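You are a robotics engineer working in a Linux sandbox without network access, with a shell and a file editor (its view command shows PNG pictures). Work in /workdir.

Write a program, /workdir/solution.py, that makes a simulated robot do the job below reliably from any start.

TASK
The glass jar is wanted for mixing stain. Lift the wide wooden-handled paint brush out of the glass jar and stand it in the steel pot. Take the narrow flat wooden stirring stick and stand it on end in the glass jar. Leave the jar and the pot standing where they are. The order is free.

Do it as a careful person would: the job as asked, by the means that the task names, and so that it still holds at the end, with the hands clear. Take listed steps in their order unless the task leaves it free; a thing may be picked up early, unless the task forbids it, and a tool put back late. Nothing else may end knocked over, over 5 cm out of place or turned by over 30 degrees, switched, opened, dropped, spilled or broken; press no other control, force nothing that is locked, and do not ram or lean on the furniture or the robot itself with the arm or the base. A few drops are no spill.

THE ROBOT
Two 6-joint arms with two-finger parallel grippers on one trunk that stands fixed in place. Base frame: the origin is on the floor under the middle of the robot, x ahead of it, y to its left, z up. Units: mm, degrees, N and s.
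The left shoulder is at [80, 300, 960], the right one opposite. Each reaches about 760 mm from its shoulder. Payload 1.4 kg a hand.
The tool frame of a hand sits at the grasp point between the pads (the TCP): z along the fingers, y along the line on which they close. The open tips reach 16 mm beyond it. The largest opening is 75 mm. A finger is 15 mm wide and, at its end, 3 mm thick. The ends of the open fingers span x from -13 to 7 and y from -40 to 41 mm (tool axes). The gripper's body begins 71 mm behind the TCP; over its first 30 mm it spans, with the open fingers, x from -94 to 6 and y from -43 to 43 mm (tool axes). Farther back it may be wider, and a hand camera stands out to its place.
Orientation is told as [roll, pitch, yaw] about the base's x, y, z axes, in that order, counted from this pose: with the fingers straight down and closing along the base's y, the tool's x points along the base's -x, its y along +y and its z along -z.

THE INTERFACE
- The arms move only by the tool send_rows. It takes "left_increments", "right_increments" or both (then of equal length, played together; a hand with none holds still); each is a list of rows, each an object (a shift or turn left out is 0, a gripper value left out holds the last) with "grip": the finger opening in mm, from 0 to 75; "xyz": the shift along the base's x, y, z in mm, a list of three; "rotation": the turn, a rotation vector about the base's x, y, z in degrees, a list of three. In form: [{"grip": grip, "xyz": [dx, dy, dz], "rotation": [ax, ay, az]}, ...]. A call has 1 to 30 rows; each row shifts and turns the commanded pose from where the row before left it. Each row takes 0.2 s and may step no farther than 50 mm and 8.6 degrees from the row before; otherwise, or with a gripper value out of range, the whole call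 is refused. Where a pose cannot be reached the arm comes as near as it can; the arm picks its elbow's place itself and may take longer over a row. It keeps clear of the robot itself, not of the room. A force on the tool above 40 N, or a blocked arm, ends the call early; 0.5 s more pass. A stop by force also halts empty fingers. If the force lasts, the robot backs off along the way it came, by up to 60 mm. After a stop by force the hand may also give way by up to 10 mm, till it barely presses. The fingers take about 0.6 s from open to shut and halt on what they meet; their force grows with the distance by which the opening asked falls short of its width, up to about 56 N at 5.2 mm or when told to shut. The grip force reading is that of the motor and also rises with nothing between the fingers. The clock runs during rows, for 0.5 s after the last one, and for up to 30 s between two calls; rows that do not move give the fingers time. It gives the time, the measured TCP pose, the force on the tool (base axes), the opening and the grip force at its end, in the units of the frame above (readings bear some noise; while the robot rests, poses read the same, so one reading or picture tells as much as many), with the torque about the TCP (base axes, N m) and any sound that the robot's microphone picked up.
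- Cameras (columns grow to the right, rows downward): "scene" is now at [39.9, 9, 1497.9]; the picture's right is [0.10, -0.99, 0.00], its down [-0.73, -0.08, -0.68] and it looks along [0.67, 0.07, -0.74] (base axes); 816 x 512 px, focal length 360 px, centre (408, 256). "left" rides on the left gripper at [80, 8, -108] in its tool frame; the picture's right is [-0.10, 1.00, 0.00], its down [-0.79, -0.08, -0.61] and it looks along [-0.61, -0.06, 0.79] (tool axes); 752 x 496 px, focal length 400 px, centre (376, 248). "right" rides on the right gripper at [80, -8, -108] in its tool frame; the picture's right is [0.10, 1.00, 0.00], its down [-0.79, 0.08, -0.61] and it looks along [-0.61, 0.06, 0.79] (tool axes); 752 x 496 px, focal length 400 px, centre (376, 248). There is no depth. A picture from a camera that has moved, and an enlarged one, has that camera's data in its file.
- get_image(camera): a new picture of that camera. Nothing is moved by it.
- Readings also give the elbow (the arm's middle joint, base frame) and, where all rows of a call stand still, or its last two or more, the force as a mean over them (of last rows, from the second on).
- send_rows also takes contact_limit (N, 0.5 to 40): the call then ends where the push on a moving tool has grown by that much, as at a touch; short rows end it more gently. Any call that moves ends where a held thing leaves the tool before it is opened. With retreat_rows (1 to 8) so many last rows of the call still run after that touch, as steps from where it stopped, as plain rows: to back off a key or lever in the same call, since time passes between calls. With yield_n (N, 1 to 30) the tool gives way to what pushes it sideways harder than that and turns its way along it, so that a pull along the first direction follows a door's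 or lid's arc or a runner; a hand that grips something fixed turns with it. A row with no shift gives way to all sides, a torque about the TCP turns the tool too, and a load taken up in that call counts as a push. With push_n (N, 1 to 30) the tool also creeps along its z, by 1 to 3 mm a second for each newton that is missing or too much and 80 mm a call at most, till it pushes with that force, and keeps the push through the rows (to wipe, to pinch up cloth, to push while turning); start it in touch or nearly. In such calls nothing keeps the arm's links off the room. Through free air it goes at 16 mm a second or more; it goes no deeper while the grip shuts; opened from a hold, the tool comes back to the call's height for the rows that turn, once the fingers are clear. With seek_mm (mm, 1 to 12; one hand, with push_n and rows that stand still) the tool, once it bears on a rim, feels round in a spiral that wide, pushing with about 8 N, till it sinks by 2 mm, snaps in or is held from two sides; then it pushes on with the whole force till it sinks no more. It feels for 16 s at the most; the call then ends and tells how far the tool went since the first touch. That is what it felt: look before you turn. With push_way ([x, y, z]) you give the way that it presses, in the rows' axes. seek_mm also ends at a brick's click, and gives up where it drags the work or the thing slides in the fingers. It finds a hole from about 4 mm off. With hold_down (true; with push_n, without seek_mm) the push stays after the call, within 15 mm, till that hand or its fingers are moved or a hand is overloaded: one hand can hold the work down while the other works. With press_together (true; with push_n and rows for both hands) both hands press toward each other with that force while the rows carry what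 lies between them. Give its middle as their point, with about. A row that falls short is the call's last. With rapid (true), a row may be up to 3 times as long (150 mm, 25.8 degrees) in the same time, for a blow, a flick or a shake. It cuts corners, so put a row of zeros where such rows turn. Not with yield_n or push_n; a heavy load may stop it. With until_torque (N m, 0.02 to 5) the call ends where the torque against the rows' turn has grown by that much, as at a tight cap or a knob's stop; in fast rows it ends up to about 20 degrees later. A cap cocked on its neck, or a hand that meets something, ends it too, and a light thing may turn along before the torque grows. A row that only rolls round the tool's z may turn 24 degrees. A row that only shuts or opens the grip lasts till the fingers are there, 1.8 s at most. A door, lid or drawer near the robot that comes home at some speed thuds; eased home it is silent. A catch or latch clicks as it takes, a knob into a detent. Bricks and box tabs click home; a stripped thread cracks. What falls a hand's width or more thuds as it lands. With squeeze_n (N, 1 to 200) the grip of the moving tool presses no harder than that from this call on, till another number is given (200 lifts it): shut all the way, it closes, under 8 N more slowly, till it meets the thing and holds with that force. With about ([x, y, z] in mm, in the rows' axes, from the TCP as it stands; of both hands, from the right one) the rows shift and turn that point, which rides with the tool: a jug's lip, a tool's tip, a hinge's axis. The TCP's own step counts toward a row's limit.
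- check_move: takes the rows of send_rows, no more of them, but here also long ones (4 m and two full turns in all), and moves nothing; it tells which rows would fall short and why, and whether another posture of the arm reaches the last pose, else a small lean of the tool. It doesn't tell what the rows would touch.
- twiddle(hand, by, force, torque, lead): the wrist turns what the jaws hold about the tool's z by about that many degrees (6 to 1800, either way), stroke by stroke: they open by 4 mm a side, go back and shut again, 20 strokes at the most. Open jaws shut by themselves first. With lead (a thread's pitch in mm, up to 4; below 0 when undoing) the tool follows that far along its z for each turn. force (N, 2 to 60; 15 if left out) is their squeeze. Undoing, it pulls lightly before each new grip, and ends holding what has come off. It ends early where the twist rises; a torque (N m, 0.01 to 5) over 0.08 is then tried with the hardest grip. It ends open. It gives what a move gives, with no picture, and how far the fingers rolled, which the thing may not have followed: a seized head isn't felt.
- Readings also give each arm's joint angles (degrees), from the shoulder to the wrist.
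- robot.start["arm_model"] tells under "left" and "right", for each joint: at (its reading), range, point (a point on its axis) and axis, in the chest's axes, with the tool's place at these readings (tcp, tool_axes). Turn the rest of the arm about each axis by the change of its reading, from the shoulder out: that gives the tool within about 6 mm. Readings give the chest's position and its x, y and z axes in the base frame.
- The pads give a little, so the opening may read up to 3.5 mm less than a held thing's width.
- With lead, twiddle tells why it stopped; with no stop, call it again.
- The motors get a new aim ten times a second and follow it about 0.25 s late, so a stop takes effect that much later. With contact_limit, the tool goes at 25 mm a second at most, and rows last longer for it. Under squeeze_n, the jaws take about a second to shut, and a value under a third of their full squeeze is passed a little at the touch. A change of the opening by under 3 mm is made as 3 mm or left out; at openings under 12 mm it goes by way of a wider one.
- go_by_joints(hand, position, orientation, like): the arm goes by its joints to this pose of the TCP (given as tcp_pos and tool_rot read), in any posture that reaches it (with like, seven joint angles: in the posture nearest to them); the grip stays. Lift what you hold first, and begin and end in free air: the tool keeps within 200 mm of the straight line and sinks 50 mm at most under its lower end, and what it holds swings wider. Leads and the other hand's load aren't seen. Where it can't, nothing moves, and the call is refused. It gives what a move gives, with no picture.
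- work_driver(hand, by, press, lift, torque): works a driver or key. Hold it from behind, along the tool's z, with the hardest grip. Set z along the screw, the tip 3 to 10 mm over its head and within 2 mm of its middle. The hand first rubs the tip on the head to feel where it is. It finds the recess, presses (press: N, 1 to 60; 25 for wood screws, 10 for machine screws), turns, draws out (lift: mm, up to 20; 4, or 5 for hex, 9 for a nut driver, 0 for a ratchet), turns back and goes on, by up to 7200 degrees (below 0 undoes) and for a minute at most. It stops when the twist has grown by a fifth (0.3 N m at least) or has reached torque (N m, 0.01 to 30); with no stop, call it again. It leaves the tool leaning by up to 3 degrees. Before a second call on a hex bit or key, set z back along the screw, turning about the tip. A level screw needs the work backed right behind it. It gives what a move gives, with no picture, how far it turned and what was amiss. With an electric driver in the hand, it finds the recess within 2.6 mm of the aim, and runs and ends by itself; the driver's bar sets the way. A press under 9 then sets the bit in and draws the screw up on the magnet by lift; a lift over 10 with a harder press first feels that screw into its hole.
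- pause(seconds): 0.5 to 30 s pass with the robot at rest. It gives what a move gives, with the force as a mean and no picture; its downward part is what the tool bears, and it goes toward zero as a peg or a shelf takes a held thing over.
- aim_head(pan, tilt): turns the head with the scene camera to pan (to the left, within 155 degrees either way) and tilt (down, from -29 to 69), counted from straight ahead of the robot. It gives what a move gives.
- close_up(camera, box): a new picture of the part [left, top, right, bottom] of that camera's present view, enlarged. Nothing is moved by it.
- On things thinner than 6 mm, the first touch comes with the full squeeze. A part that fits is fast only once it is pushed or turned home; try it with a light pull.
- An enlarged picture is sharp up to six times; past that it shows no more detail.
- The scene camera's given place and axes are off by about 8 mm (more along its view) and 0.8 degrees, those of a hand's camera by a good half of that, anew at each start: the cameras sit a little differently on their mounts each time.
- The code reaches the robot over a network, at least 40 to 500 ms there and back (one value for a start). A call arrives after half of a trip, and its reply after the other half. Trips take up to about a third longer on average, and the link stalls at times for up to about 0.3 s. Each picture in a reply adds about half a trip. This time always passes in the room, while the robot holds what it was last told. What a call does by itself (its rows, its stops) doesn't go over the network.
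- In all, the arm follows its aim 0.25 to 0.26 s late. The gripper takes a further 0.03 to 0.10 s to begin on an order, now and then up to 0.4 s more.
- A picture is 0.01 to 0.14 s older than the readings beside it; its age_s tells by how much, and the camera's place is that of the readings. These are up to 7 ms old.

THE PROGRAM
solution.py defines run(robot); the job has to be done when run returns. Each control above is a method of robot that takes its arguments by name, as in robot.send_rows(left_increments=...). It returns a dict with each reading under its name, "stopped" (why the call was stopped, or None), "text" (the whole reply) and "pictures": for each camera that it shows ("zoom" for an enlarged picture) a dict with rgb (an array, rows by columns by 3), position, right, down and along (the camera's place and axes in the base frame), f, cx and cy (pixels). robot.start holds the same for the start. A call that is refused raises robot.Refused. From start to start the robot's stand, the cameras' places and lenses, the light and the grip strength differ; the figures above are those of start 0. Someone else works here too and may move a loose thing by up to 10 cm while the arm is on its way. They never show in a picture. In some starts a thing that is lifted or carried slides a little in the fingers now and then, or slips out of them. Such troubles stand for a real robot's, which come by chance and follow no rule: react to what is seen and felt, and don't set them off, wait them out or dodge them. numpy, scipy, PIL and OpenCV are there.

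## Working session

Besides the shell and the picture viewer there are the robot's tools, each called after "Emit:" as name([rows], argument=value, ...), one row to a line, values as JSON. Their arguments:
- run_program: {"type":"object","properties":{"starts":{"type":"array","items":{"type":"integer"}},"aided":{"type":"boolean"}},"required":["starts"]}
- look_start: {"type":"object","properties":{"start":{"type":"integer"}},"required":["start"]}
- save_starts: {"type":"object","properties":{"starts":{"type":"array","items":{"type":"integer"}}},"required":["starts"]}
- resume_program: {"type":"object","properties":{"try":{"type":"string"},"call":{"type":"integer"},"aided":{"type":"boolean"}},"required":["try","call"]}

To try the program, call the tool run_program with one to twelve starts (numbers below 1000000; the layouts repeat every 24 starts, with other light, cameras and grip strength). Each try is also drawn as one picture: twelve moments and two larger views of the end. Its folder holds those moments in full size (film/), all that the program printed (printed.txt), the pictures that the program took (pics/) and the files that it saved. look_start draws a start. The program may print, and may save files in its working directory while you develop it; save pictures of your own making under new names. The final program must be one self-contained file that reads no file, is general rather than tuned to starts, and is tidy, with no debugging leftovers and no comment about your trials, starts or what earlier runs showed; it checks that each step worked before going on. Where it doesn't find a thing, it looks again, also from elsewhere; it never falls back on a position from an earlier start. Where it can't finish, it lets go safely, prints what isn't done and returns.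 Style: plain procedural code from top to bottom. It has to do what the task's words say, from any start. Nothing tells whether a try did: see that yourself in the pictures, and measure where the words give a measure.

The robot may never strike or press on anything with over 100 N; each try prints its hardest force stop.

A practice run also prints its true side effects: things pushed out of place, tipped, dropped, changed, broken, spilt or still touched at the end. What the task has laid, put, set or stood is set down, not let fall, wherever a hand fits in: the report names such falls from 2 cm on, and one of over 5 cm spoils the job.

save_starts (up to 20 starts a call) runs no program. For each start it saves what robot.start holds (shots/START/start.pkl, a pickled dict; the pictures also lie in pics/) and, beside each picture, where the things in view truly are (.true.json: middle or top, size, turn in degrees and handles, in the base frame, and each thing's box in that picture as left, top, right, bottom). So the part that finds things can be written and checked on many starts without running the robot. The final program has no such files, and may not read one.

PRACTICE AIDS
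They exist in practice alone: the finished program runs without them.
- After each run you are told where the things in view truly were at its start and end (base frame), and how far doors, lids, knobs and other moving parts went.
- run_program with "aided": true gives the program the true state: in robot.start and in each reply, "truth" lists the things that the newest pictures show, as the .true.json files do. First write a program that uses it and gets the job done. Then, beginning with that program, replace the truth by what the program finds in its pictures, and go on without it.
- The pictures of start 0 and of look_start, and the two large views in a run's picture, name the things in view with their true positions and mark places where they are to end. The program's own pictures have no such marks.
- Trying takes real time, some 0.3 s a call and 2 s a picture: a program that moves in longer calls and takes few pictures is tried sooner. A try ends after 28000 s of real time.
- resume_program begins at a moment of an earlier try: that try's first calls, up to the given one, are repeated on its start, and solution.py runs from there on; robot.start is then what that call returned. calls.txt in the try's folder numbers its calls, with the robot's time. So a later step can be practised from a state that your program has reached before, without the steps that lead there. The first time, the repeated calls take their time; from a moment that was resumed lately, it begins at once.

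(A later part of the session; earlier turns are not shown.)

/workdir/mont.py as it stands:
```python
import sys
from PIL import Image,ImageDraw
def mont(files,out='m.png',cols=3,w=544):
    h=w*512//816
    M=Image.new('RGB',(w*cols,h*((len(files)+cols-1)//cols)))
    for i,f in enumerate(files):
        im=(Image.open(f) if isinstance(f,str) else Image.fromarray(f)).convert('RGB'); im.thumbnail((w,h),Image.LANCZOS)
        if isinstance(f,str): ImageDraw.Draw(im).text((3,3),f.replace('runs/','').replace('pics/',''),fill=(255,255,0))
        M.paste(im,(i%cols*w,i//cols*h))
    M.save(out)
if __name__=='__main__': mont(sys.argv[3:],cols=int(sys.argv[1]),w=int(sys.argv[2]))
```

View /workdir/m.png

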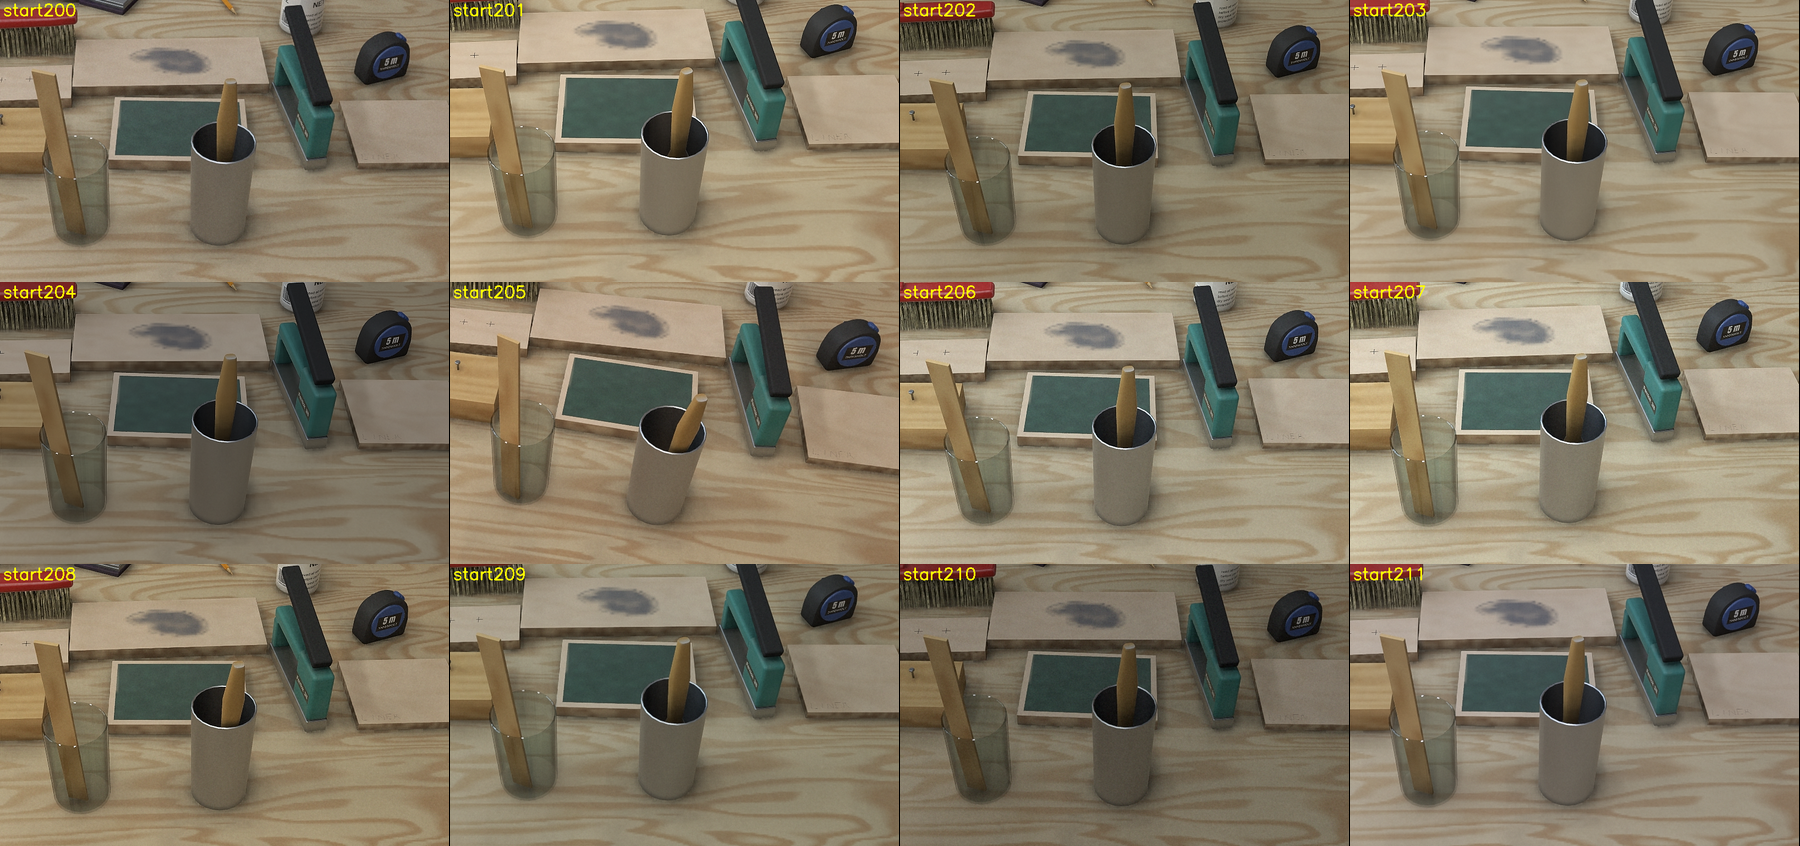

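```bash
cd /workdir && d=$(ls -d runs/035_start205*); echo $d; cat $d/printed.txt | head -30; ls $d $d/film; ls $d/pics | grep png | head -80; cut -c1-200 $d/calls.txt | head -90
```

```text
runs/035_start205
Setback: stopped in row 13 (right hand): the held thing left the tool; the commanded pose is now the measured one
Done: the brush stands in the pot and the stick in the jar.
runs/035_start205:
calls.txt
film
film.png
pics
printed.txt
solution.py

runs/035_start205/film:
00_0s.png
01_19s.png
02_38s.png
03_62s.png
04_78s.png
05_95s.png
06_100s.png
07_121s.png
08_146s.png
09_173s.png
10_207s.png
11_235s.png
000_left.png
000_right.png
000_scene.png
002_left.png
007_right.png
012_scene.png
013_zoom.png
014_zoom.png
015_zoom.png
016_zoom.png
022_left.png
025_left.png
028_left.png
030_left.png
034_left.png
039_left.png
040_zoom.png
047_right.png
049_right.png
052_right.png
055_right.png
059_left.png
061_left.png
071_scene.png
072_zoom.png
073_zoom.png
074_zoom.png
080_right.png
084_right.png
086_right.png
089_right.png
093_right.png
095_right.png
096_zoom.png
100_right.png
101_zoom.png
133_zoom.png
136_left.png
137_zoom.png
139_left.png
140_zoom.png
171_zoom.png
172_zoom.png
1 1.2 s pause
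2 1.6 s get_image
3 4.0 s send_rows
4 8.4 s send_rows
5 9.8 s pause
6 10.1 s get_image
7 12.4 s send_rows
8 16.9 s send_rows
9 18.3 s aim_head
10 18.6 s get_image
11 19.2 s close_up
12 20.8 s close_up
13 22.5 s close_up
14 23.3 s close_up
15 25.2 s check_move
16 28.6 s send_rows
17 31.2 s send_rows
18 31.5 s get_image
19 33.9 s send_rows
20 35.2 s send_rows
21 35.5 s get_image
22 38.0 s send_rows
23 38.4 s get_image
24 40.8 s send_rows
25 41.2 s get_image
26 47.1 s send_rows
27 48.6 s send_rows
28 49.0 s get_image
29 51.9 s send_rows
30 55.0 s send_rows
31 57.6 s send_rows
32 58.0 s get_image
33 58.8 s close_up
34 62.0 s check_move
35 65.4 s send_rows
36 67.7 s send_rows
37 68.9 s send_rows
38 69.3 s get_image
39 72.4 s send_rows
40 72.8 s get_image
41 75.2 s send_rows
42 75.5 s get_image
43 78.2 s send_rows
44 78.5 s get_image
45 83.2 s send_rows
46 84.5 s pause
47 84.9 s get_image
48 86.9 s send_rows
49 87.2 s get_image
50 89.0 s pause
51 90.7 s send_rows
52 92.8 s send_rows
53 94.6 s send_rows
54 98.4 s send_rows
55 99.8 s aim_head
56 100.2 s get_image
57 100.7 s close_up
58 101.4 s close_up
59 102.1 s close_up
60 104.8 s check_move
61 108.0 s send_rows
62 110.0 s send_rows
63 111.2 s send_rows
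64 111.5 s get_image
65 114.3 s send_rows
66 115.6 s send_rows
67 116.0 s get_image
68 118.4 s send_rows
69 118.8 s get_image
70 121.3 s send_rows
71 121.7 s get_image
72 127.1 s send_rows
73 128.8 s send_rows
74 129.1 s get_image
75 132.8 s send_rows
76 133.2 s get_image
77 134.3 s close_up
78 136.8 s send_rows
79 138.2 s send_rows
80 138.5 s get_image
81 139.8 s close_up
82 142.4 s send_rows
83 143.8 s send_rows
84 145.5 s send_rows
85 147.2 s send_rows
86 148.7 s send_rows
87 150.2 s send_rows
88 151.6 s send_rows
89 153.0 s send_rows
90 154.5 s send_rows
```

```bash
cd /workdir && cat solution.py | sed -n 1,480p
```

```text
"""Stands the paint brush in the steel pot and the stirring stick in the glass jar.

One hand lifts the stick out of the pot and waits aside with it. The other takes the brush from the jar
to the pot, and then the stick goes into the jar. If the brush leans out of that hand's reach, the stick
is put back and the hands swap their parts. Brush and stick are both called rods here.
Things are found by matching their outlines to the pictures. The arms' readings are only roughly true,
so each hand is guided onto its rod by its own camera, and over a vessel by the head camera.
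Lengths are in mm and angles in degrees. A thing's pose is its foot and its axes (width, thickness, length).
"""
import itertools

import cv2
import numpy as np
from scipy.spatial.transform import Rotation

UP = np.array([0.0, 0.0, 1.0])
AHEAD = np.array([1.0, 0.0, 0.0])
SIDE = {"left": 1, "right": -1}
SHOULDER = {hand: np.array([60.0, 300 * side, 960]) for hand, side in SIDE.items()}
HOME = {hand: np.array([400.0, 300 * side, 1080]) for hand, side in SIDE.items()}
KNUCKLE = np.array([-43.0, 0, -167])  # the joint that swings the hand sideways, in tool axes
WRIST = 74.0  # distance from that joint back to the wrist
EASY_REACH, FULL_REACH = 483.0, 500.0  # from shoulder to wrist; a straighter arm swings when it moves
HEAD_AIMS = ((0, 43), (10, 46), (-10, 46), (5, 39), (-5, 50))  # pan, tilt

BENCH_Z = 850.0
FLOOR = 4.0  # thickness of a vessel's floor
CARRY_Z = BENCH_Z + 160  # height of a carried rod's foot, above both rims
LIFT_LEAN = 14.0  # a rod is lifted leaning toward the shoulder, which keeps the wrist in reach
APPROACH = 75.0  # distance from a rod at which the hand's camera takes over
DEPTH = 7.0  # how far the TCP goes past a rod's axis
OVERSHOOT = 3.0  # how much too far off the head camera places a held rod's foot
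SAG = 12.0  # how far a hand sinks when it opens, unless its aim is raised first
EMPTY = 0.6  # fingers that shut further than this hold nothing
STRAY = 125.0  # how far from its last place a vessel is sought
ATTEMPTS = 8

# Shares of an outline that a picture must bear out.
FINGER_MATCH, VESSEL_MATCH, APPROACH_MATCH, HOLD_MATCH, SURE_MATCH = 0.7, 0.56, 0.5, 0.6, 0.75

# The shapes of things, with heights counted from the foot.
#   sections: height, half width, half thickness and roundness (1 square, 2 round)
#   rings: the sections that show as a line round the thing, each drawn in RING_PIECES pieces
#   wood: the heights between which it is wooden
#   match: the share of a rod's outline that must show when it is sought
#   grip, widths: where a rod is held, and the fingers' opening across its width and across its faces
#   to_wall, lean: how far off a vessel's middle a rod is set down, and how much it then leans to the rim
RING_PIECES = 24
BRUSH = dict(name="brush", length=210.0, rings=(0, 2, 3, 7), wood=(76, 195), match=0.52,
             grip=152.0, widths=(20, 10), to_wall=0.0, lean=0.0,
             sections=np.array([[0, 19.1, 5.9, 1.3], [44, 19.1, 7.0, 1.15], [44.1, 20.0, 8.0, 1.2],
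                                [72.5, 20.0, 8.0, 1.2], [72.6, 18.7, 7.0, 1.55], [99, 8.0, 6.0, 1.6],
                                [160.5, 10.8, 5.8, 1.65], [210, 5.5, 4.6, 1.55]]))
STICK = dict(name="stick", length=250.0, rings=(0, 1), wood=(-1, 251), match=0.38,
             grip=195.0, widths=(22, 2), to_wall=16.0, lean=6.0,
             sections=np.array([[0, 12.0, 2.0, 1.02], [250, 12.0, 2.0, 1.02]]))
JAR = dict(name="jar", length=110.0, rings=(0, 1), wood=(0, 0),
           sections=np.array([[0, 33.5, 33.5, 2], [110, 35.3, 35.3, 2]]))
POT = dict(name="pot", length=130.0, rings=(0, 1), wood=(0, 0),
           sections=np.array([[0, 32.9, 32.9, 2], [130, 33.6, 33.6, 2]]))

# Corners of one finger in tool axes, with its pad at y = 0, and the edges between them (from, to, pieces).
FINGER = np.array([[5, 0, 15.5], [-8, 0, 13.7], [-45.8, 0, -41.8], [11.8, 0, -60.1],
                   [7.3, 1.6, 12.9], [7.7, 6.2, -14.3], [8.1, 21.5, -52]])
FINGER_EDGES = ((0, 1, 4), (1, 2, 8), (0, 3, 8), (0, 4, 3), (4, 5, 8), (5, 6, 8))

# Balls (middle in tool axes, radius) that enclose the open fingers, the gripper's body and its camera.
HAND_BALLS = np.array([[-3, 40, 0, 16], [-3, -40, 0, 16], [-17, 42, -45, 28], [-17, -42, -45, 28],
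                       [-44, 0, -110, 62], [-44, 0, -190, 62], [40, 0, -108, 20], [80, 0, -108, 28]])


class Setback(Exception):
    """A step did not work out."""


# ---------------------------------------------------------------- geometry

def unit(vector):
    return vector / (np.linalg.norm(vector, axis=-1, keepdims=True) + 1e-12)


def level(direction):
    return unit(direction * [1, 1, 0])


def turn(degrees):
    return Rotation.from_rotvec(degrees, degrees=True).as_matrix()


def rotation_between(start, end):
    return Rotation.from_matrix(end @ start.T).as_rotvec(degrees=True)


def outward(hand, point):
    """The level direction from a hand's shoulder to a point."""
    return level(point - SHOULDER[hand])


def across(axis, heading):
    """Tool axes for holding a rod with this axis, the fingers pointing as near to heading as they can."""
    along = unit(heading - axis * (heading @ axis))
    return np.stack([-axis, np.cross(axis, along), along], -1)


def arm_span(hand, tcp, tool):
    """The distance from shoulder to wrist with the tool at this pose."""
    knuckle = tcp + tool @ KNUCKLE
    return np.linalg.norm(knuckle - WRIST * across(-tool[:, 0], outward(hand, knuckle))[:, 2] - SHOULDER[hand])


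def leaning(heading, degrees):
    """The upright direction, leaned back from heading."""
    return np.cos(np.radians(degrees)) * UP - np.sin(np.radians(degrees)) * heading


# ---------------------------------------------------------------- matching outlines to pictures

def make_view(picture):
    """Adds to a picture the colour and edge maps that outlines are matched against."""
    view = dict(picture)
    view["axes"] = np.array([picture["right"], picture["down"], picture["along"]], float)
    rgb = cv2.GaussianBlur(picture["rgb"].astype(np.float32), (0, 0), 0.9)
    red, green, blue = np.moveaxis(np.log(rgb + 10), -1, 0)
    colour = np.dstack([(red + green + blue) / 3, red - blue, green - (red + blue) / 2])
    weighted = colour * np.float32([0.8, 1.5, 1.5])
    gx = cv2.Sobel(weighted, cv2.CV_32F, 1, 0, scale=1 / 8)
    gy = cv2.Sobel(weighted, cv2.CV_32F, 0, 1, scale=1 / 8)
    view["edges"] = np.dstack([(gx * gx).sum(-1), (gx * gy).sum(-1), (gy * gy).sum(-1)])
    warm, green = colour[..., 1], colour[..., 2] - 0.14 * colour[..., 1]
    warm, green = warm - min(np.percentile(warm, 10), 0.15), green - np.median(green[warm <= np.median(warm)])
    view["wood"] = np.clip((warm - 0.25) / 0.22, 0, 1) * np.clip(2 - np.abs(green) / 0.08, 0, 1)
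    return view


def project(view, points):
    """The pixels at which a view shows these points."""
    local = (points - view["position"]) @ view["axes"].T
    return local[..., :2] / np.maximum(local[..., 2:], 5) * view["f"] + [view["cx"], view["cy"]]


def sample(image, pixels):
    """An image's values at these pixels, 0 outside it."""
    grid = (pixels.reshape(len(pixels), -1, 2) - 0.5).astype(np.float32)
    values = cv2.remap(image, grid, None, cv2.INTER_LINEAR, borderValue=0)
    return values.reshape(pixels.shape[:-1] + image.shape[2:])


def edge_strength(edges, normal):
    """How much more the colour changes across a line than along it."""
    xx, xy, yy = np.moveaxis(edges, -1, 0)
    across = xx * normal[..., 0] ** 2 + 2 * xy * normal[..., 0] * normal[..., 1] + yy * normal[..., 1] ** 2
    return np.maximum(np.sqrt(np.abs(across)) - 1.5 * np.sqrt(np.abs(xx + yy - across)), 0)


def outline(shape, eye, foot, axes, span=(0, 1000)):
    """Short pieces of a thing's outline as seen from eye, for many poses at once.

    Gives their ends (poses, pieces, 2, xyz), with the thing on their left, how much each
    counts and whether it borders on wood (both poses, pieces).
    """
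    table, (wood_from, wood_to) = shape["sections"], shape["wood"]
    eye = np.einsum("nij,ni->nj", axes, eye - foot)
    low, high = max(span[0], 0), min(span[1], shape["length"])
    heights = np.linspace(low + 2, high - 2, 25)[:, None] + [-0.5, 0.5]
    a, b, q = (np.interp(heights, table[:, 0], table[:, k]) for k in (1, 2, 3))
    side = unit(np.stack([-eye[:, 1], eye[:, 0]], -1))[:, None, None]
    u, v = np.abs(a * side[..., 0]) + 1e-6, np.abs(b * side[..., 1]) + 1e-6
    reach = (u ** q + v ** q) ** (1 / q)
    right = np.stack([a * np.sign(side[..., 0]) * (u / reach) ** (q - 1),
                      b * np.sign(side[..., 1]) * (v / reach) ** (q - 1), heights + 0 * u], -1)
    pieces = [right, right[:, :, ::-1] * [-1, -1, 1]]
    weights = [np.tile(1.0 * (np.abs(a[:, 1] - a[:, 0]) < 0.5), (len(eye), 2))]
    wooden = [np.tile((heights[:, 0] > wood_from) & (heights[:, 0] < wood_to), (len(eye), 2))]

    for z, a, b, q in table[list(shape["rings"])]:
        if not low <= z <= high:
            continue
        angles = np.radians((np.arange(RING_PIECES)[:, None] + 0.5) * 360 / RING_PIECES + [-1, 1])
        ring = np.stack([np.cos(angles), np.sin(angles)], -1)
        power = q / (q - 1)
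        ring = ring / (np.abs(ring) ** power).sum(-1, keepdims=True) ** (1 / power) * [a, b]
        step = ring[:, 1] - ring[:, 0]
        facing = np.einsum("npk,pk->np", eye[:, None, :2] - ring[:, 0], step[:, ::-1] * [1, -1]) > 0
        above = (eye[:, 2] > z)[:, None]
        end_seen = np.where(above, z == shape["length"], z == 0)
        weights.append((facing | end_seen) * np.minimum(2 * np.linalg.norm(step, axis=-1), 1))
        wooden.append(facing & (wood_from < z < wood_to))
        ring = np.concatenate([ring, np.full((RING_PIECES, 2, 1), z)], -1)
        pieces.append(np.broadcast_to(ring if z == 0 else ring[:, ::-1], (len(eye), RING_PIECES, 2, 3)))

    pieces = np.concatenate(pieces, 1)
    world = (pieces.reshape(len(eye), -1, 3) @ axes.transpose(0, 2, 1) + foot[:, None]).reshape(pieces.shape)
    return world, np.concatenate(weights, 1), np.concatenate(wooden, 1)


def finger_outline(width):
    """Pieces of both fingers' outlines in tool axes."""
    pieces = []
    for start, end, count in FINGER_EDGES:
        shares = (np.arange(count)[:, None, None] + [[0.45], [0.55]]) / count
        pieces.append(FINGER[start] + shares * (FINGER[end] - FINGER[start]) + [0, width / 2, 0])
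    pieces = np.concatenate(pieces)
    return np.concatenate([pieces, pieces * [1, -1, 1]])


def in_picture(view, pieces):
    """Pixel places and outward normals of outline pieces."""
    ends = project(view, pieces)
    along = unit(ends[..., 1, :] - ends[..., 0, :])
    return ends.mean(-2), along[..., ::-1] * [-1, 1]


def support(view, places, normals, wooden, offsets):
    """How well the picture bears out an edge at these pixel offsets along each normal (0 to 1)."""
    normals = normals[..., None, :]
    pixels = places[..., None, :] + offsets[:, None] * normals
    strength = edge_strength(sample(view["edges"], pixels), normals)
    found = strength ** 2 / (strength ** 2 + 0.018 ** 2)
    if wooden.any():
        inside = sample(view["wood"], pixels - 2.5 * normals)
        found = found * np.where(wooden[..., None], 0.1 + 0.9 * inside, 1)
    return found, strength


def fit(view, model, spread, tries=3000, keep=12):
    """Finds the parameters, each near 0 by about its spread, at which a model's outline meets the picture's edges.

    model(parameters) gives outline pieces, their weights and which of them border on wood.
    A random search picks candidates, which are then drawn onto ever nearer edges by least squares.
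    Gives the parameters and the share of the outline that the picture bears out.
    """
    spread = np.asarray(spread, float)
    height, width = view["wood"].shape

    def trace(x):
        pieces, weights, wooden = model(x * spread)
        places, normals = in_picture(view, pieces)
        seen = ((places > 3) & (places < [width - 3, height - 3])).all(-1)
        return places, normals, weights * seen, wooden

    def rate(x, offsets):
        places, normals, weights, wooden = trace(x)
        found = support(view, places, normals, wooden, offsets)[0].max(-1)
        share = (found * weights).sum(1) / np.maximum(weights.sum(1), 15)
        return share - 0.008 * (x ** 2).sum(1), share

    random = np.random.default_rng(0)
    x = random.normal(size=(tries, len(spread)))
    x[0] = 0
    for scatter in (0.25, 0.1, 0):
        best = x[np.argsort(-rate(x, np.arange(-4.0, 5, 2))[0])[:5 * keep]]
        x = np.vstack([best, np.repeat(best, 12, 0) + scatter * random.normal(size=(12 * len(best), len(spread)))])

    x, count = best[::3][:keep], len(spread)
    for window in (6, 5, 4, 3, 3, 2, 2, 1.5, 1.5, 1.2, 1.2):
        places, normals, weights, wooden = trace(x)
        moved = trace((x[:, None] + 1e-3 * np.eye(count)).reshape(-1, count))[0].reshape(len(x), count, -1, 2)
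        slope = ((moved - places[:, None]) * normals[:, None]).sum(-1).transpose(0, 2, 1) / 1e-3
        offsets = np.arange(-2.5, 2.51, 0.25) * window
        found, strength = support(view, places, normals, wooden, offsets)
        near = np.exp(-0.5 * (offsets / window) ** 2)
        pull = found * (strength / (strength.max(-1, keepdims=True) + 1e-9)) ** 2 * near
        miss = (pull * offsets).sum(-1) / (pull.sum(-1) + 1e-6)
        weights = weights * pull.max(-1) / window ** 2
        normal = np.einsum("np,npi,npj->nij", weights, slope, slope) + np.eye(count)
        x = x + np.linalg.solve(normal, (np.einsum("np,npi,np->ni", weights, slope, miss) - x)[..., None])[..., 0]
    merit, share = rate(x, np.array([-0.7, 0.7]))
    return x[merit.argmax()] * spread, share[merit.argmax()]


def fit_thing(view, shape, place, spread, span=(0, 1000), tries=3000):
    """Fits a thing whose foot and axes are place(parameters). Gives foot, axes and the match."""
    x, share = fit(view, lambda x: outline(shape, view["position"], *place(x), span), spread, tries)
    foot, axes = place(x[None])
    return foot[0], axes[0], share


def fit_fingers(view, width):
    """The shift of a hand camera, in tool axes, that puts the fingers where the picture shows them."""
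    pieces = finger_outline(width)

    def model(x):
        ones = np.ones((len(x), len(pieces)))
        return pieces - x[:, None, None], ones, ones < 0

    return fit(view, model, [6, 6, 7])


def fit_near(view, rod, foot, axes, pivot, shifts, turns, span=(0, 1000)):
    """Fits a rod near a given pose; it may shift, and turn about the point at the height pivot."""
    def place(x):
        turned = turn(x[:, 3:]) @ axes
        return foot + x[:, :3] + pivot * (axes[:, 2] - turned[:, :, 2]), turned

    return fit_thing(view, rod, place, [*shifts, *turns], span, tries=6000)


def grip_height(pose):
    """How far above its foot the fingers meet a rod with this pose in tool axes."""
    foot, axes = pose
    return foot[0] / -axes[0, 2]


def by_width(axes):
    """Whether the fingers close across the width of a rod that has these axes in the tool."""
    return abs(axes[1, 0]) > 0.7


def fit_held(view, rod, foot, axes):
    """Fits a rod in the fingers, in tool axes.

    The stick looks alike all along, so its top, the first edge across it, tells how far it slid.
    Edge-on, that is too small to make out.
    """
    height = grip_height((foot, axes))
    if rod is BRUSH:
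        return fit_near(view, rod, foot, axes, height, [12, 1.5, 6], [8, 4, 2], (height - 100, 1000))
    foot, axes, share = fit_near(view, rod, foot, axes, height, [0.1, 1.5, 3], [5, 2, 2], (height - 100, height - 10))
    if not by_width(axes):
        return foot, axes, share
    slides = np.arange(-15, max(rod["length"] - height + 15, 5), 0.25)
    feet = foot - slides[:, None] * axes[:, 2]
    whole = outline(rod, view["position"], feet, np.tile(axes, (len(feet), 1, 1)))
    end, weights, wooden = (part[:, -RING_PIECES:] for part in whole)
    found = support(view, *in_picture(view, end), wooden & False, np.zeros(1))[0][..., 0]
    edge = (found * weights).sum(1) > HOLD_MATCH * weights.sum(1)
    if not edge.any():
        return foot, axes, 0.0
    return feet[edge & (slides > slides[edge].max() - 4)].mean(0), axes, share


def fit_vessel(view, vessel, near, spread, taken=None):
    """Fits an upright vessel near a place, but not at a place that is taken. Gives its foot and the match."""
    def model(x):
        feet = near + x
        pieces, weights, wooden = outline(vessel, view["position"], feet, np.tile(np.eye(3), (len(x), 1, 1)))
        if taken is not None:
            weights = weights * (np.linalg.norm((feet - taken)[:, :2], axis=1) > 55)[:, None]
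        return pieces, weights, wooden

    shift, share = fit(view, model, spread, tries=int(600 + 0.8 * spread[0] * spread[1]))
    return near + shift, share


def fit_standing(view, rod, vessel, base):
    """Fits a rod that stands or leans, in any direction, in the vessel at base."""
    def place(x):
        foot = base + np.c_[x[:, :2], np.full(len(x), FLOOR)]
        axis = unit(np.c_[x[:, 2:4] - x[:, :2], np.full(len(x), vessel["length"] - FLOOR)])
        heading = np.radians(90 + x[:, 4])
        thickness = unit(np.cross(axis, np.c_[np.cos(heading), np.sin(heading), 0 * heading]))
        return foot, np.stack([np.cross(thickness, axis), thickness, axis], -1)

    span = (0 if vessel is JAR else 120, 1000)
    return fit_thing(view, rod, place, [13, 13, 18, 18, 40], span, tries=16000)


# ---------------------------------------------------------------- moving

def note(state, reply):
    """Keeps the readings of a reply."""
    state["readings"].update({key: value for key, value in reply.items() if key != "pictures"})
    return reply


def tool_pose(state, hand):
    """A hand's TCP and tool axes as the arm reads them."""
    readings = state["readings"]
    axes = Rotation.from_euler("xyz", readings[hand + "_tool_rot"], degrees=True).as_matrix()
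    return np.array(readings[hand + "_tcp_pos"], float), axes * [-1, 1, -1]


def opening(state, hand):
    return state["readings"][hand + "_gripper_width"]


def send(robot, state, hand, rows):
    """Plays rows on one hand. Tells whether they were all in reach."""
    reply = note(state, robot.send_rows(**{hand + "_increments": rows}))
    if reply["stopped"]:
        raise Setback(reply["stopped"])
    return "out of reach" not in reply["text"]


def move(robot, state, hand, target, axes, point=(0, 0, 0), step=25, passes=1, within=3):
    """Takes a point that rides with the tool straight to target while the tool turns to axes.

    The joints are soft, so further passes make up what is still missing.
    """
    for done in range(passes):
        tcp, now = tool_pose(state, hand)
        shift, rotation = target - tcp - now @ point, rotation_between(now, axes)
        distance, angle = np.linalg.norm(shift), np.linalg.norm(rotation)
        if done and distance < within and angle < 2:
            return
        swing = np.radians(angle) * np.linalg.norm(point)
        count = int(min(max((distance + swing) / step, angle / 5) + 2.5, 30))
        shares = np.minimum(np.minimum(np.arange(1, count + 1), np.arange(count, 0, -1)), 2.0)
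        shares /= shares.sum()
        progress = np.r_[0, np.cumsum(shares)][:, None]
        shifts = np.diff(progress * shift - turn(progress * rotation) @ now @ point, axis=0)
        rows = [{"xyz": xyz.tolist(), "rotation": (share * rotation).tolist()} for xyz, share in zip(shifts, shares)]
        if not send(robot, state, hand, rows):
            return


def can_reach(robot, state, hand, poses):
    """Whether a hand can go through these poses in turn."""
    rows, (tcp, now) = [], tool_pose(state, hand)
    for target, axes in poses:
        rows.append({"xyz": (target - tcp).tolist(), "rotation": rotation_between(now, axes).tolist()})
        tcp, now = target, axes
    return "every row is in reach" in robot.check_move(**{hand + "_increments": rows})["text"]


def set_grip(robot, state, hand, width, squeeze=200):
    note(state, robot.send_rows(**{hand + "_increments": [{"grip": width}] * 2}, squeeze_n=squeeze))


def let_go(robot, state, hand):
    """Opens a hand by degrees, so that what it held settles without a kick."""
    for squeeze in (8, 2):
        set_grip(robot, state, hand, 0, squeeze)
    set_grip(robot, state, hand, opening(state, hand) + 3.2, 2)
    set_grip(robot, state, hand, 75)


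def lane(state):
    """The distance ahead at which a hand passes in front of both vessels and what leans in them."""
    return min((state[name][0] - 150 for name in ("jar", "pot") if name in state), default=HOME["left"][0])


def rest(robot, state, hand):
    """Draws an empty hand back, or up if its fingers point down, and takes it to its own side."""
    tcp, axes = tool_pose(state, hand)
    if np.linalg.norm(tcp - HOME[hand]) < 40 and axes[0, 2] > 0.9:
        return
    if axes[2, 2] < -0.9:
        move(robot, state, hand, tcp + 75 * UP, turn([0, -10, 0]) @ axes)
    else:
        move(robot, state, hand, tcp - 70 * level(axes[:, 2]) + 20 * UP, axes, step=18)
        tcp = tool_pose(state, hand)[0]
        front = np.array([min(tcp[0], lane(state)), tcp[1], max(tcp[2], HOME[hand][2])])
        move(robot, state, hand, front, across(UP, unit(outward(hand, front) + AHEAD)))
    move(robot, state, hand, HOME[hand], across(UP, AHEAD), step=30)


# ---------------------------------------------------------------- looking

def turn_head(robot, state):
    """Turns the head to its next direction."""
    pan, tilt = next(state["aims"])
    note(state, robot.aim_head(pan=pan, tilt=tilt))
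    state["head"] = make_view(robot.get_image(camera="scene")["pictures"]["scene"])


def head_view(robot, state, centre, radius):
    """An enlarged picture that shows this many mm above and below a point."""
    head = state["head"]
    size = np.array(head["rgb"].shape[1::-1])
    half = np.minimum(size / size[1] * radius * head["f"] / np.linalg.norm(centre - head["position"]), size / 2)
    middle = np.clip(project(head, centre), half, size - half)
    box = [int(round(edge)) for edge in (*(middle - half), *(middle + half))]
    view = make_view(robot.close_up(camera="scene", box=box)["pictures"]["zoom"])
    view["position"] = view["position"] + state["head_shift"]
    return view


def hand_view(robot, state, hand):
    """A picture of a hand's camera, in that hand's tool axes."""
    view = make_view(robot.get_image(camera=hand)["pictures"][hand])
    tcp, tool = tool_pose(state, hand)
    position, axes = state["mount"].get(hand, ((view["position"] - tcp) @ tool, view["axes"] @ tool))
    return dict(view, position=position, axes=axes)


def calibrate_hand(robot, state, hand):
    """Finds where a hand's camera sits from where it sees the open fingers, unless that is known."""
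    if hand not in state["mount"]:
        view = hand_view(robot, state, hand)
```

```bash
cd /workdir && cat solution.py | sed -n 480,930p
```

```text
        view = hand_view(robot, state, hand)
        shift, share = fit_fingers(view, opening(state, hand))
        if share > FINGER_MATCH:
            state["mount"][hand] = view["position"] + shift, view["axes"]


def find_vessels(robot, state):
    """Searches the bench for the pot and the jar, part by part and with the head turned anew each time."""
    for x, y in ((600, 0), (560, 160), (560, -160), (690, 0), (470, 0)):
        turn_head(robot, state)
        middle = np.array([x, y, BENCH_Z])
        wide = head_view(robot, state, middle + 50 * UP, 210)
        found = []
        for vessel in (POT, JAR):
            taken = found[0] if found else None
            rough = fit_vessel(wide, vessel, middle, [90, 150, 0.1], taken)[0]
            view = head_view(robot, state, rough + 110 * UP, 150)
            base, share = fit_vessel(view, vessel, rough, [8, 8, 6], taken)
            if share < VESSEL_MATCH:
                break
            found.append(base)
        if len(found) == 2:
            state["head_shift"] = state["head_shift"] + (BENCH_Z - np.mean(found, 0)[2]) * UP
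            state["pot"], state["jar"] = (np.r_[base[:2], BENCH_Z] for base in found)
            return
    raise Setback("the jar and the pot are not both to be seen")


def look_at_vessel(robot, state, vessel):
    """Measures a vessel's place anew, searching round about if it is not where it was. Gives the view."""
    name = vessel["name"]
    near, other = state[name], state["pot" if vessel is JAR else "jar"]
    for search in (False, True):
        if search:
            near = fit_vessel(head_view(robot, state, near + 60 * UP, 210), vessel, near, [60, 60, 0.1], other)[0]
        view = head_view(robot, state, near + 125 * UP, 150)
        base, share = fit_vessel(view, vessel, near, [6, 6, 0.1], other)
        if share > VESSEL_MATCH and np.linalg.norm(base - state[name]) < STRAY:
            state[name] = base
            return view
    raise Setback(f"the {name} is not to be seen")


def look_from_side(robot, state, vessel):
    """A view of a vessel by the camera of the nearer free hand."""
    base, other = state[vessel["name"]], state["pot" if vessel is JAR else "jar"]
    hand = max(SIDE, key=lambda hand: (opening(state, hand) > 70, SIDE[hand] * (base - other)[1]))
    place = np.array([lane(state) - 40, base[1] + 150 * SIDE[hand], 1100])
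    heading = level(base - place)
    move(robot, state, hand, place, across(leaning(heading, -52), heading), passes=2, within=10)
    view = hand_view(robot, state, hand)
    tcp, tool = tool_pose(state, hand)
    view.update(position=tcp + tool @ view["position"], axes=view["axes"] @ tool.T)
    move(robot, state, hand, HOME[hand], across(UP, AHEAD))
    found = fit_vessel(view, vessel, base, [30, 30, 30])[0]
    return dict(view, position=view["position"] + base - found)


# ---------------------------------------------------------------- holding

def look_at_hold(robot, state, hold):
    """Measures how a rod sits in the fingers now; it may have slid, swung or rolled over.

    If the picture does not tell, the rod is to be carried high enough to clear the rims however far it slid.
    """
    hand, rod = hold["hand"], hold["rod"]
    if opening(state, hand) < EMPTY:
        raise Setback(f"the {rod['name']} is not in the fingers")
    view = hand_view(robot, state, hand)
    foot, axes = hold["seen"]
    over_floor = held_in_room(state, hold)[0][2] - BENCH_Z - FLOOR
    room = max(min(rod["length"] - grip_height(hold["seen"]), over_floor), 1)
    fits = [fit_held(view, rod, foot, axes)]
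    if fits[0][2] < SURE_MATCH or abs(opening(state, hand) - hold["width"]) > 4:
        slides = np.arange(0, room, 24) if rod is BRUSH else [0]
        for slide, roll in itertools.product(slides, (0, 45, 90, 135)):
            fits.append(fit_held(view, rod, foot - slide * axes[:, 2], axes @ turn([0, 0, roll])))
    foot, axes, share = max(fits, key=lambda result: result[2])
    if share > HOLD_MATCH:
        hold.update(seen=(foot, axes), width=opening(state, hand), carry_z=CARRY_Z)
    else:
        hold.update(carry_z=CARRY_Z + max(room - 25, 0))


def held_pose(hold):
    """Foot and axes of a held rod in the tool's axes as the arm reads them."""
    foot, axes = hold["seen"]
    return hold["twist"] @ foot + hold["offset"], hold["twist"] @ axes


def held_in_room(state, hold):
    """Foot and axes of a held rod in the base frame."""
    tcp, tool = tool_pose(state, hold["hand"])
    foot, axes = held_pose(hold)
    return tcp + tool @ foot, tool @ axes


def carrying_axes(hand, axes, target, lean):
    """Tool axes that make a rod, which has these axes in the tool, lean toward the shoulder by lean."""
    heading = outward(hand, target)
    return across(leaning(heading, lean), heading) @ across(axes[:, 2], UP).T


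def carry(robot, state, hold, target, lean=0.0, **how):
    """Takes a held rod's foot straight to target. The rod leans further than told only to stay in reach."""
    hand, (foot, axes) = hold["hand"], held_pose(hold)
    for more in range(16):
        tool = carrying_axes(hand, axes, target, lean + more)
        if arm_span(hand, target - tool @ foot, tool) < FULL_REACH:
            break
    move(robot, state, hand, target, tool, foot, **how)


def carry_round(robot, state, hold, place, **how):
    """Carries a rod clear of the rims to a place, round the front of a vessel that stands between."""
    start = held_in_room(state, hold)[0][1]
    side = np.sign(place[1] - start)
    for x, y, _ in sorted((state["jar"], state["pot"]), key=lambda base: side * base[1]):
        if min(side * (y - start), side * (place[1] - y)) > 50:
            for beside in (-80, 80):
                carry(robot, state, hold, np.array([x - 80, y + beside * side, hold["carry_z"]]), lean=5)
    carry(robot, state, hold, np.r_[place[:2], hold["carry_z"]], **how)


def clearance(state, tcp, tool, free):
    """The room round an open hand at this pose. A vessel other than the free one counts as tall and wide."""
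    centres = tcp + HAND_BALLS[:, :3] @ tool.T
    gaps = [centres[:, 2] - BENCH_Z]
    for vessel in (JAR, POT):
        radius, height = (36, vessel["length"]) if vessel is free else (50, 220)
        offset = centres - state[vessel["name"]]
        beside, above = np.linalg.norm(offset[:, :2], axis=1) - radius, offset[:, 2] - height
        gaps.append(np.hypot(np.maximum(beside, 0), np.maximum(above, 0)))
    return (np.min(gaps, 0) - HAND_BALLS[:, 3]).min()


def choose_grasp(robot, state, hand, rod, vessel, foot, axes):
    """Tool axes for taking a standing rod: across its width or its faces, clear of both vessels and in reach."""
    point = foot + rod["grip"] * axes[:, 2]
    clear = np.r_[state[vessel["name"]][:2], CARRY_Z]
    options = []
    for swing in range(-60, 61, 3):
        square = across(axes[:, 2], turn(swing * UP) @ outward(hand, point))
        askew = np.degrees(np.arccos(min(abs(square[:, 2] @ axes[:, 1]), 1)))
        for pitch in (0, -8, 8, -16, 16):
            tool = square @ turn([0, pitch, 0])
            way = [point - APPROACH * level(tool[:, 2]), point + DEPTH * tool[:, 2]]
            span = arm_span(hand, way[1], tool)
            if span < FULL_REACH and min(clearance(state, tcp, tool, vessel) for tcp in way) > 12:
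                cost = min(askew, 100 - askew) + 0.1 * abs(swing) + abs(pitch) + max(span - EASY_REACH, 0)
                options.append((cost, tool, way))
    for _, tool, way in sorted(options, key=lambda option: option[0])[:40]:
        raised = carrying_axes(hand, tool.T @ axes, clear, LIFT_LEAN)
        poses = [(tcp, tool) for tcp in way] + [(clear - raised @ tool.T @ (foot - way[1]), raised)]
        if can_reach(robot, state, hand, poses):
            return tool
    return None


def take(robot, state, hand, rod, tool, foot, axes):
    """Closes a hand on a standing rod, guided by the hand's camera.

    Gives the hold: the rod's pose as that camera sees it, and the twist and offset from there to the arm's readings.
    """
    wanted = tool.T @ axes
    before = foot + rod["grip"] * axes[:, 2] - APPROACH * level(tool[:, 2])
    front = np.array([min(before[0], lane(state)), before[1], max(before[2], 1050)])
    move(robot, state, hand, front, across(UP, unit(tool[:, 2] + outward(hand, front))), step=35)
    move(robot, state, hand, before, tool, passes=2, within=6)

    tcp, tool = tool_pose(state, hand)
    seen, spread, gap = (tool.T @ (foot - tcp), tool.T @ axes), ([22, 22, 22], [6, 4, 4]), 30
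    for attempt in range(8):
        view = hand_view(robot, state, hand)
        *seen, share = fit_near(view, rod, *seen, rod["grip"], *spread, span=(rod["grip"] - 90, 1000))
        if share < APPROACH_MATCH:
            raise Setback(f"the {hand} hand's camera does not find the {rod['name']}")
        miss = seen[0] + rod["grip"] * seen[1][:, 2] + DEPTH * UP
        askew = rotation_between(wanted, seen[1])
        slack = np.interp(attempt, [2, 5], [1, 2.2])
        if (np.abs(miss) < slack * np.array([6, 2.5, 5])).all() and np.linalg.norm(askew) < slack * 5:
            break
        tcp, tool = tool_pose(state, hand)
        aligned = tool @ turn(askew * (1 if gap else 0.6))
        place = tcp + tool @ (miss - DEPTH * UP)
        move(robot, state, hand, place + (DEPTH - gap) * aligned[:, 2], aligned, step=12, passes=3, within=2)
        moved, turned = tool_pose(state, hand)
        seen = turned.T @ (tcp + tool @ seen[0] - moved), turned.T @ tool @ seen[1]
        spread, gap = ([5, 5, 7], [4, 2.5, 2.5]), 0
    else:
        raise Setback(f"the {hand} hand does not settle round the {rod['name']}")

    tcp, tool = tool_pose(state, hand)
    twist = tool.T @ axes @ seen[1].T
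    offset = tool.T @ (foot - tcp) - twist @ seen[0]
    width = rod["widths"][0 if by_width(seen[1]) else 1]
    set_grip(robot, state, hand, 0)
    return dict(hand=hand, rod=rod, seen=seen, twist=twist, offset=offset, width=width, carry_z=CARRY_Z)


def lift_clear(robot, state, hold, over):
    """Raises a held rod until its foot is above both rims, allowing for what it slides on the way."""
    for _ in range(4):
        look_at_hold(robot, state, hold)
        if held_in_room(state, hold)[0][2] > hold["carry_z"] - 12:
            return
        carry(robot, state, hold, np.r_[over[:2], hold["carry_z"]], LIFT_LEAN, step=14, passes=2, within=8)
    raise Setback(f"the {hold['rod']['name']} does not come clear")


def wait_aside(robot, state, hold):
    """Carries a rod to its hand's own side of both vessels."""
    side = SIDE[hold["hand"]]
    x, y, _ = max(state["jar"], state["pot"], key=lambda base: side * base[1])
    carry_round(robot, state, hold, [x - 30, y + 190 * side], lean=5)
    look_at_hold(robot, state, hold)


def centre_over(robot, state, hold, vessel):
    """Brings a held rod's foot over the middle of a vessel, with its place and tilt taken from the head camera.

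    The plain stick shows only its sideways tilt.
    """
    rod, spread = hold["rod"], [15, 15, 3]
    for attempt in range(7):
        look_at_hold(robot, state, hold)
        view = look_at_vessel(robot, state, vessel)
        foot, axes = held_in_room(state, hold)
        foot, found, share = fit_near(view, rod, foot, axes, 0, spread, [4, 4, 8], span=(0, rod["grip"] - 45))
        if share < rod["match"]:
            raise Setback(f"the head camera does not find the held {rod['name']}")
        sight = level(foot - view["position"])
        foot, tilt = foot - OVERSHOOT * sight, np.degrees(np.cross(axes[:, 2], found[:, 2]))
        if rod is STICK:
            tilt = (tilt @ sight) * sight
        tcp, tool = tool_pose(state, hold["hand"])
        hold["twist"] = turn(tool.T @ tilt) @ hold["twist"]
        hold["offset"] = tool.T @ (foot - tcp) - hold["twist"] @ hold["seen"][0]
        base, slack = state[vessel["name"]], np.interp(attempt, [2, 6], [1, 2])
        if np.linalg.norm((base - foot)[:2]) < 4 * slack and np.linalg.norm(tilt) < 2.5 * slack:
            return
        above = max(foot[2], base[2] + vessel["length"] + 22)
        carry(robot, state, hold, np.r_[base[:2], above], step=12, passes=2, within=2.5)
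        spread = [7, 7, 1]
    raise Setback(f"the {rod['name']} does not settle over the {vessel['name']}")


def lower(robot, state, hold, vessel):
    """Lowers a rod into a vessel step by step until the arm no longer follows, then takes the pressure off.

    Just below the rim, a rod that cannot stand by itself goes over to the near wall and leans toward it.
    The joints stick when they set off or turn back, so there the arm may fall further behind.
    Gives the foot's height over the vessel's floor.
    """
    hand, rod = hold["hand"], hold["rod"]
    floor, rim = state[vessel["name"]] + FLOOR * UP, vessel["length"] - FLOOR
    height = held_in_room(state, hold)[0][2] - floor[2]
    lag, under_way = 0.0, False
    while height + grip_height(hold["seen"]) > rim + 14:
        step = 14 if height > 24 else 4
        if step > 4:
            share = np.clip((rim - 10 - height + step) / 30, 0, 1)
            place = floor + (height - step) * UP - share * rod["to_wall"] * outward(hand, floor)
            carry(robot, state, hold, place, share * rod["lean"], step=10)
        else:
            send(robot, state, hand, [{"xyz": [0, 0, -step / 2]}] * 2)
        progress = height - (held_in_room(state, hold)[0][2] - floor[2])
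        height -= progress
        under_way = under_way or progress > 0.6 * step
        lag = 0.0 if progress > 0.6 * step else lag + step - progress
        may_stick = not under_way or 12 < height < rim - 20
        if lag > step + (22 if may_stick else 5):
            break
    send(robot, state, hand, [{"xyz": [0, 0, (lag + SAG) / 2]}] * 2)
    return height


def put(robot, state, hold, vessel):
    """Stands a held rod on a vessel's floor and lets go.

    A touch at another height than the floor's shows that the foot was misjudged, and by about how much.
    The rod then goes back up the way it came.
    """
    hand, name = hold["hand"], vessel["name"]
    carry_round(robot, state, hold, state[name], passes=2, within=6)
    centre_over(robot, state, hold, vessel)
    height = lower(robot, state, hold, vessel)
    if not -17 < height < 30:
        carry(robot, state, hold, np.r_[state[name][:2], hold["carry_z"]], step=14, passes=2, within=6)
        error = min(-height, vessel["length"] - FLOOR - height, key=abs)
        hold["offset"] = hold["offset"] + tool_pose(state, hand)[1].T @ (np.clip(error, -30, 30) * UP)
        raise Setback(f"the {hold['rod']['name']} does not come to stand on the floor of the {name}")
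    let_go(robot, state, hand)


def lay_down(robot, state, hold):
    """Lays a rod that waits aside on the front of the bench, foot first, and lets go."""
    hand = hold["hand"]
    front = (state["jar"][0] + state["pot"][0]) / 2 - 105
    place = np.array([front, held_in_room(state, hold)[0][1] + 30 * SIDE[hand], BENCH_Z])
    flat = across(unit(np.array([0, -SIDE[hand], 0.08])), -UP)
    move(robot, state, hand, place + 190 * UP, flat, passes=2, within=10)
    move(robot, state, hand, place + 65 * UP, flat, step=15)
    for _ in range(12):
        height = tool_pose(state, hand)[0][2]
        send(robot, state, hand, [{"xyz": [0, 0, -4]}] * 2)
        if height - tool_pose(state, hand)[0][2] < 2:
            break
    let_go(robot, state, hand)


# ---------------------------------------------------------------- the job

def other_job(state, job):
    return next(other for other in state["jobs"] if other is not job)


def is_done(job):
    return job["checked"] and job["stands"] is job["goal"]


def locate(robot, state, job):
    """Looks which vessel a rod stands in, with the head and then from the side. Gives its pose there."""
    rod, taken = job["rod"], other_job(state, job)["stands"]
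    vessels = sorted((vessel for vessel in (JAR, POT) if vessel is not taken), key=lambda v: v is not job["stands"])
    for look, vessel in itertools.product((look_at_vessel, look_from_side), vessels):
        view = look(robot, state, vessel)
        foot, axes, share = fit_standing(view, rod, vessel, state[vessel["name"]])
        if share > rod["match"]:
            job.update(stands=vessel, checked=True)
            state["vessels_known"] = True
            return foot, axes
    job.update(stands=None, checked=True)
    raise Setback(f"the {rod['name']} stands in neither vessel")


def fetch(robot, state, job, pose):
    """Lifts a rod out of its vessel, by choice with the hand on its goal's side. Tells whether a hand got at it."""
    rod, vessel = job["rod"], job["stands"]
    toward_goal = state[job["goal"]["name"]][1] - state[vessel["name"]][1]
    for hand in sorted(SIDE, key=lambda hand: -SIDE[hand] * toward_goal):
        tool = choose_grasp(robot, state, hand, rod, vessel, *pose) if opening(state, hand) > 70 else None
        if tool is not None:
            job.update(hold=take(robot, state, hand, rod, tool, *pose), stands=None, checked=False)
            lift_clear(robot, state, job["hold"], state[vessel["name"]])
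            return True
    return False


def stand(robot, state, job, vessel):
    """Stands a job's held rod in a vessel and takes the hand away."""
    hand = job["hold"]["hand"]
    put(robot, state, job["hold"], vessel)
    job.update(hold=None, stands=vessel)
    other_job(state, job)["checked"] = False
    rest(robot, state, hand)


def step_aside(robot, state, hand):
    """Takes a hand to its own side, with whatever it still holds. Gives that hold, if any."""
    note(state, robot.pause(seconds=0.5))
    for job in state["jobs"]:
        hold = job["hold"]
        if hold and hold["hand"] == hand:
            if EMPTY < opening(state, hand) < 70:
                lift_clear(robot, state, hold, held_in_room(state, hold)[0])
                wait_aside(robot, state, hold)
                return hold
            job["hold"] = None
    if opening(state, hand) < 70:
        set_grip(robot, state, hand, 75)
    calibrate_hand(robot, state, hand)
    rest(robot, state, hand)
    return None


def next_job(state):
    """The job to go on with, or None when both are done."""
    def rank(job):
        if not job["hold"]:
            return 0 if not job["checked"] else 3 if job["stands"] else 4
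        if other_job(state, job)["stands"] is job["goal"]:
            return 5
        return 1 if job["rod"] is BRUSH else 2

    return min((job for job in state["jobs"] if not is_done(job)), key=rank, default=None)


def advance(robot, state, job):
    """Stands a job's rod in its goal if it is held. Otherwise looks where it is, and fetches it if need be."""
    if job["hold"]:
        stand(robot, state, job, job["goal"])
        return
    pose, other = locate(robot, state, job), other_job(state, job)
    if is_done(job):
        return
    while not fetch(robot, state, job, pose):
        if not other["hold"]:
            raise Setback(f"neither hand can get at the {job['rod']['name']}")
        stand(robot, state, other, job["goal"])
        pose = locate(robot, state, job)
    if next_job(state) is not job:
        wait_aside(robot, state, job["hold"])


def give_up(robot, state):
    """Lays down whatever is still held, takes the hands clear and says what is not done."""
    for hand in SIDE:
        try:
            hold = step_aside(robot, state, hand)
            if hold:
                lay_down(robot, state, hold)
                rest(robot, state, hand)
        except (Setback, robot.Refused) as setback:
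            print(f"The {hand} hand stays where it is: {setback}")
            if opening(state, hand) < 70:
                let_go(robot, state, hand)
    for job in state["jobs"]:
        if not is_done(job):
            print(f"Not done: the {job['rod']['name']} is not seen to stand in the {job['goal']['name']}.")


def run(robot):
    jobs = [dict(rod=STICK, stands=POT, goal=JAR, hold=None, checked=False),
            dict(rod=BRUSH, stands=JAR, goal=POT, hold=None, checked=False)]
    state = dict(jobs=jobs, readings={}, mount={}, vessels_known=False,
                 aims=itertools.cycle(HEAD_AIMS), head_shift=np.zeros(3))
    for _ in range(ATTEMPTS):
        try:
            for hand in SIDE:
                step_aside(robot, state, hand)
            if state["vessels_known"]:
                turn_head(robot, state)
                for vessel in (JAR, POT):
                    look_at_vessel(robot, state, vessel)
            else:
                find_vessels(robot, state)
            while (job := next_job(state)) is not None:
                advance(robot, state, job)
            print("Done: the brush stands in the pot and the stick in the jar.")
            return
        except (Setback, robot.Refused) as setback:
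            print(f"Setback: {setback}")
    give_up(robot, state)
```

```bash
cd /workdir && python3 - <<'E'
import numpy as np, cv2
from PIL import Image
from mont import mont
d='runs/035_start205/'
fs=['film/04_78s.png','film/05_95s.png','film/06_100s.png','pics/055_right.png','pics/073_zoom.png','pics/074_zoom.png']
ims=[]
for f in fs:
    im=np.array(Image.open(d+f).convert('RGB'));cv2.putText(im,f,(5,28),0,1,(255,255,0),2);ims.append(im)
mont(ims,cols=3,w=560)
E
```

```text
(no output)
```

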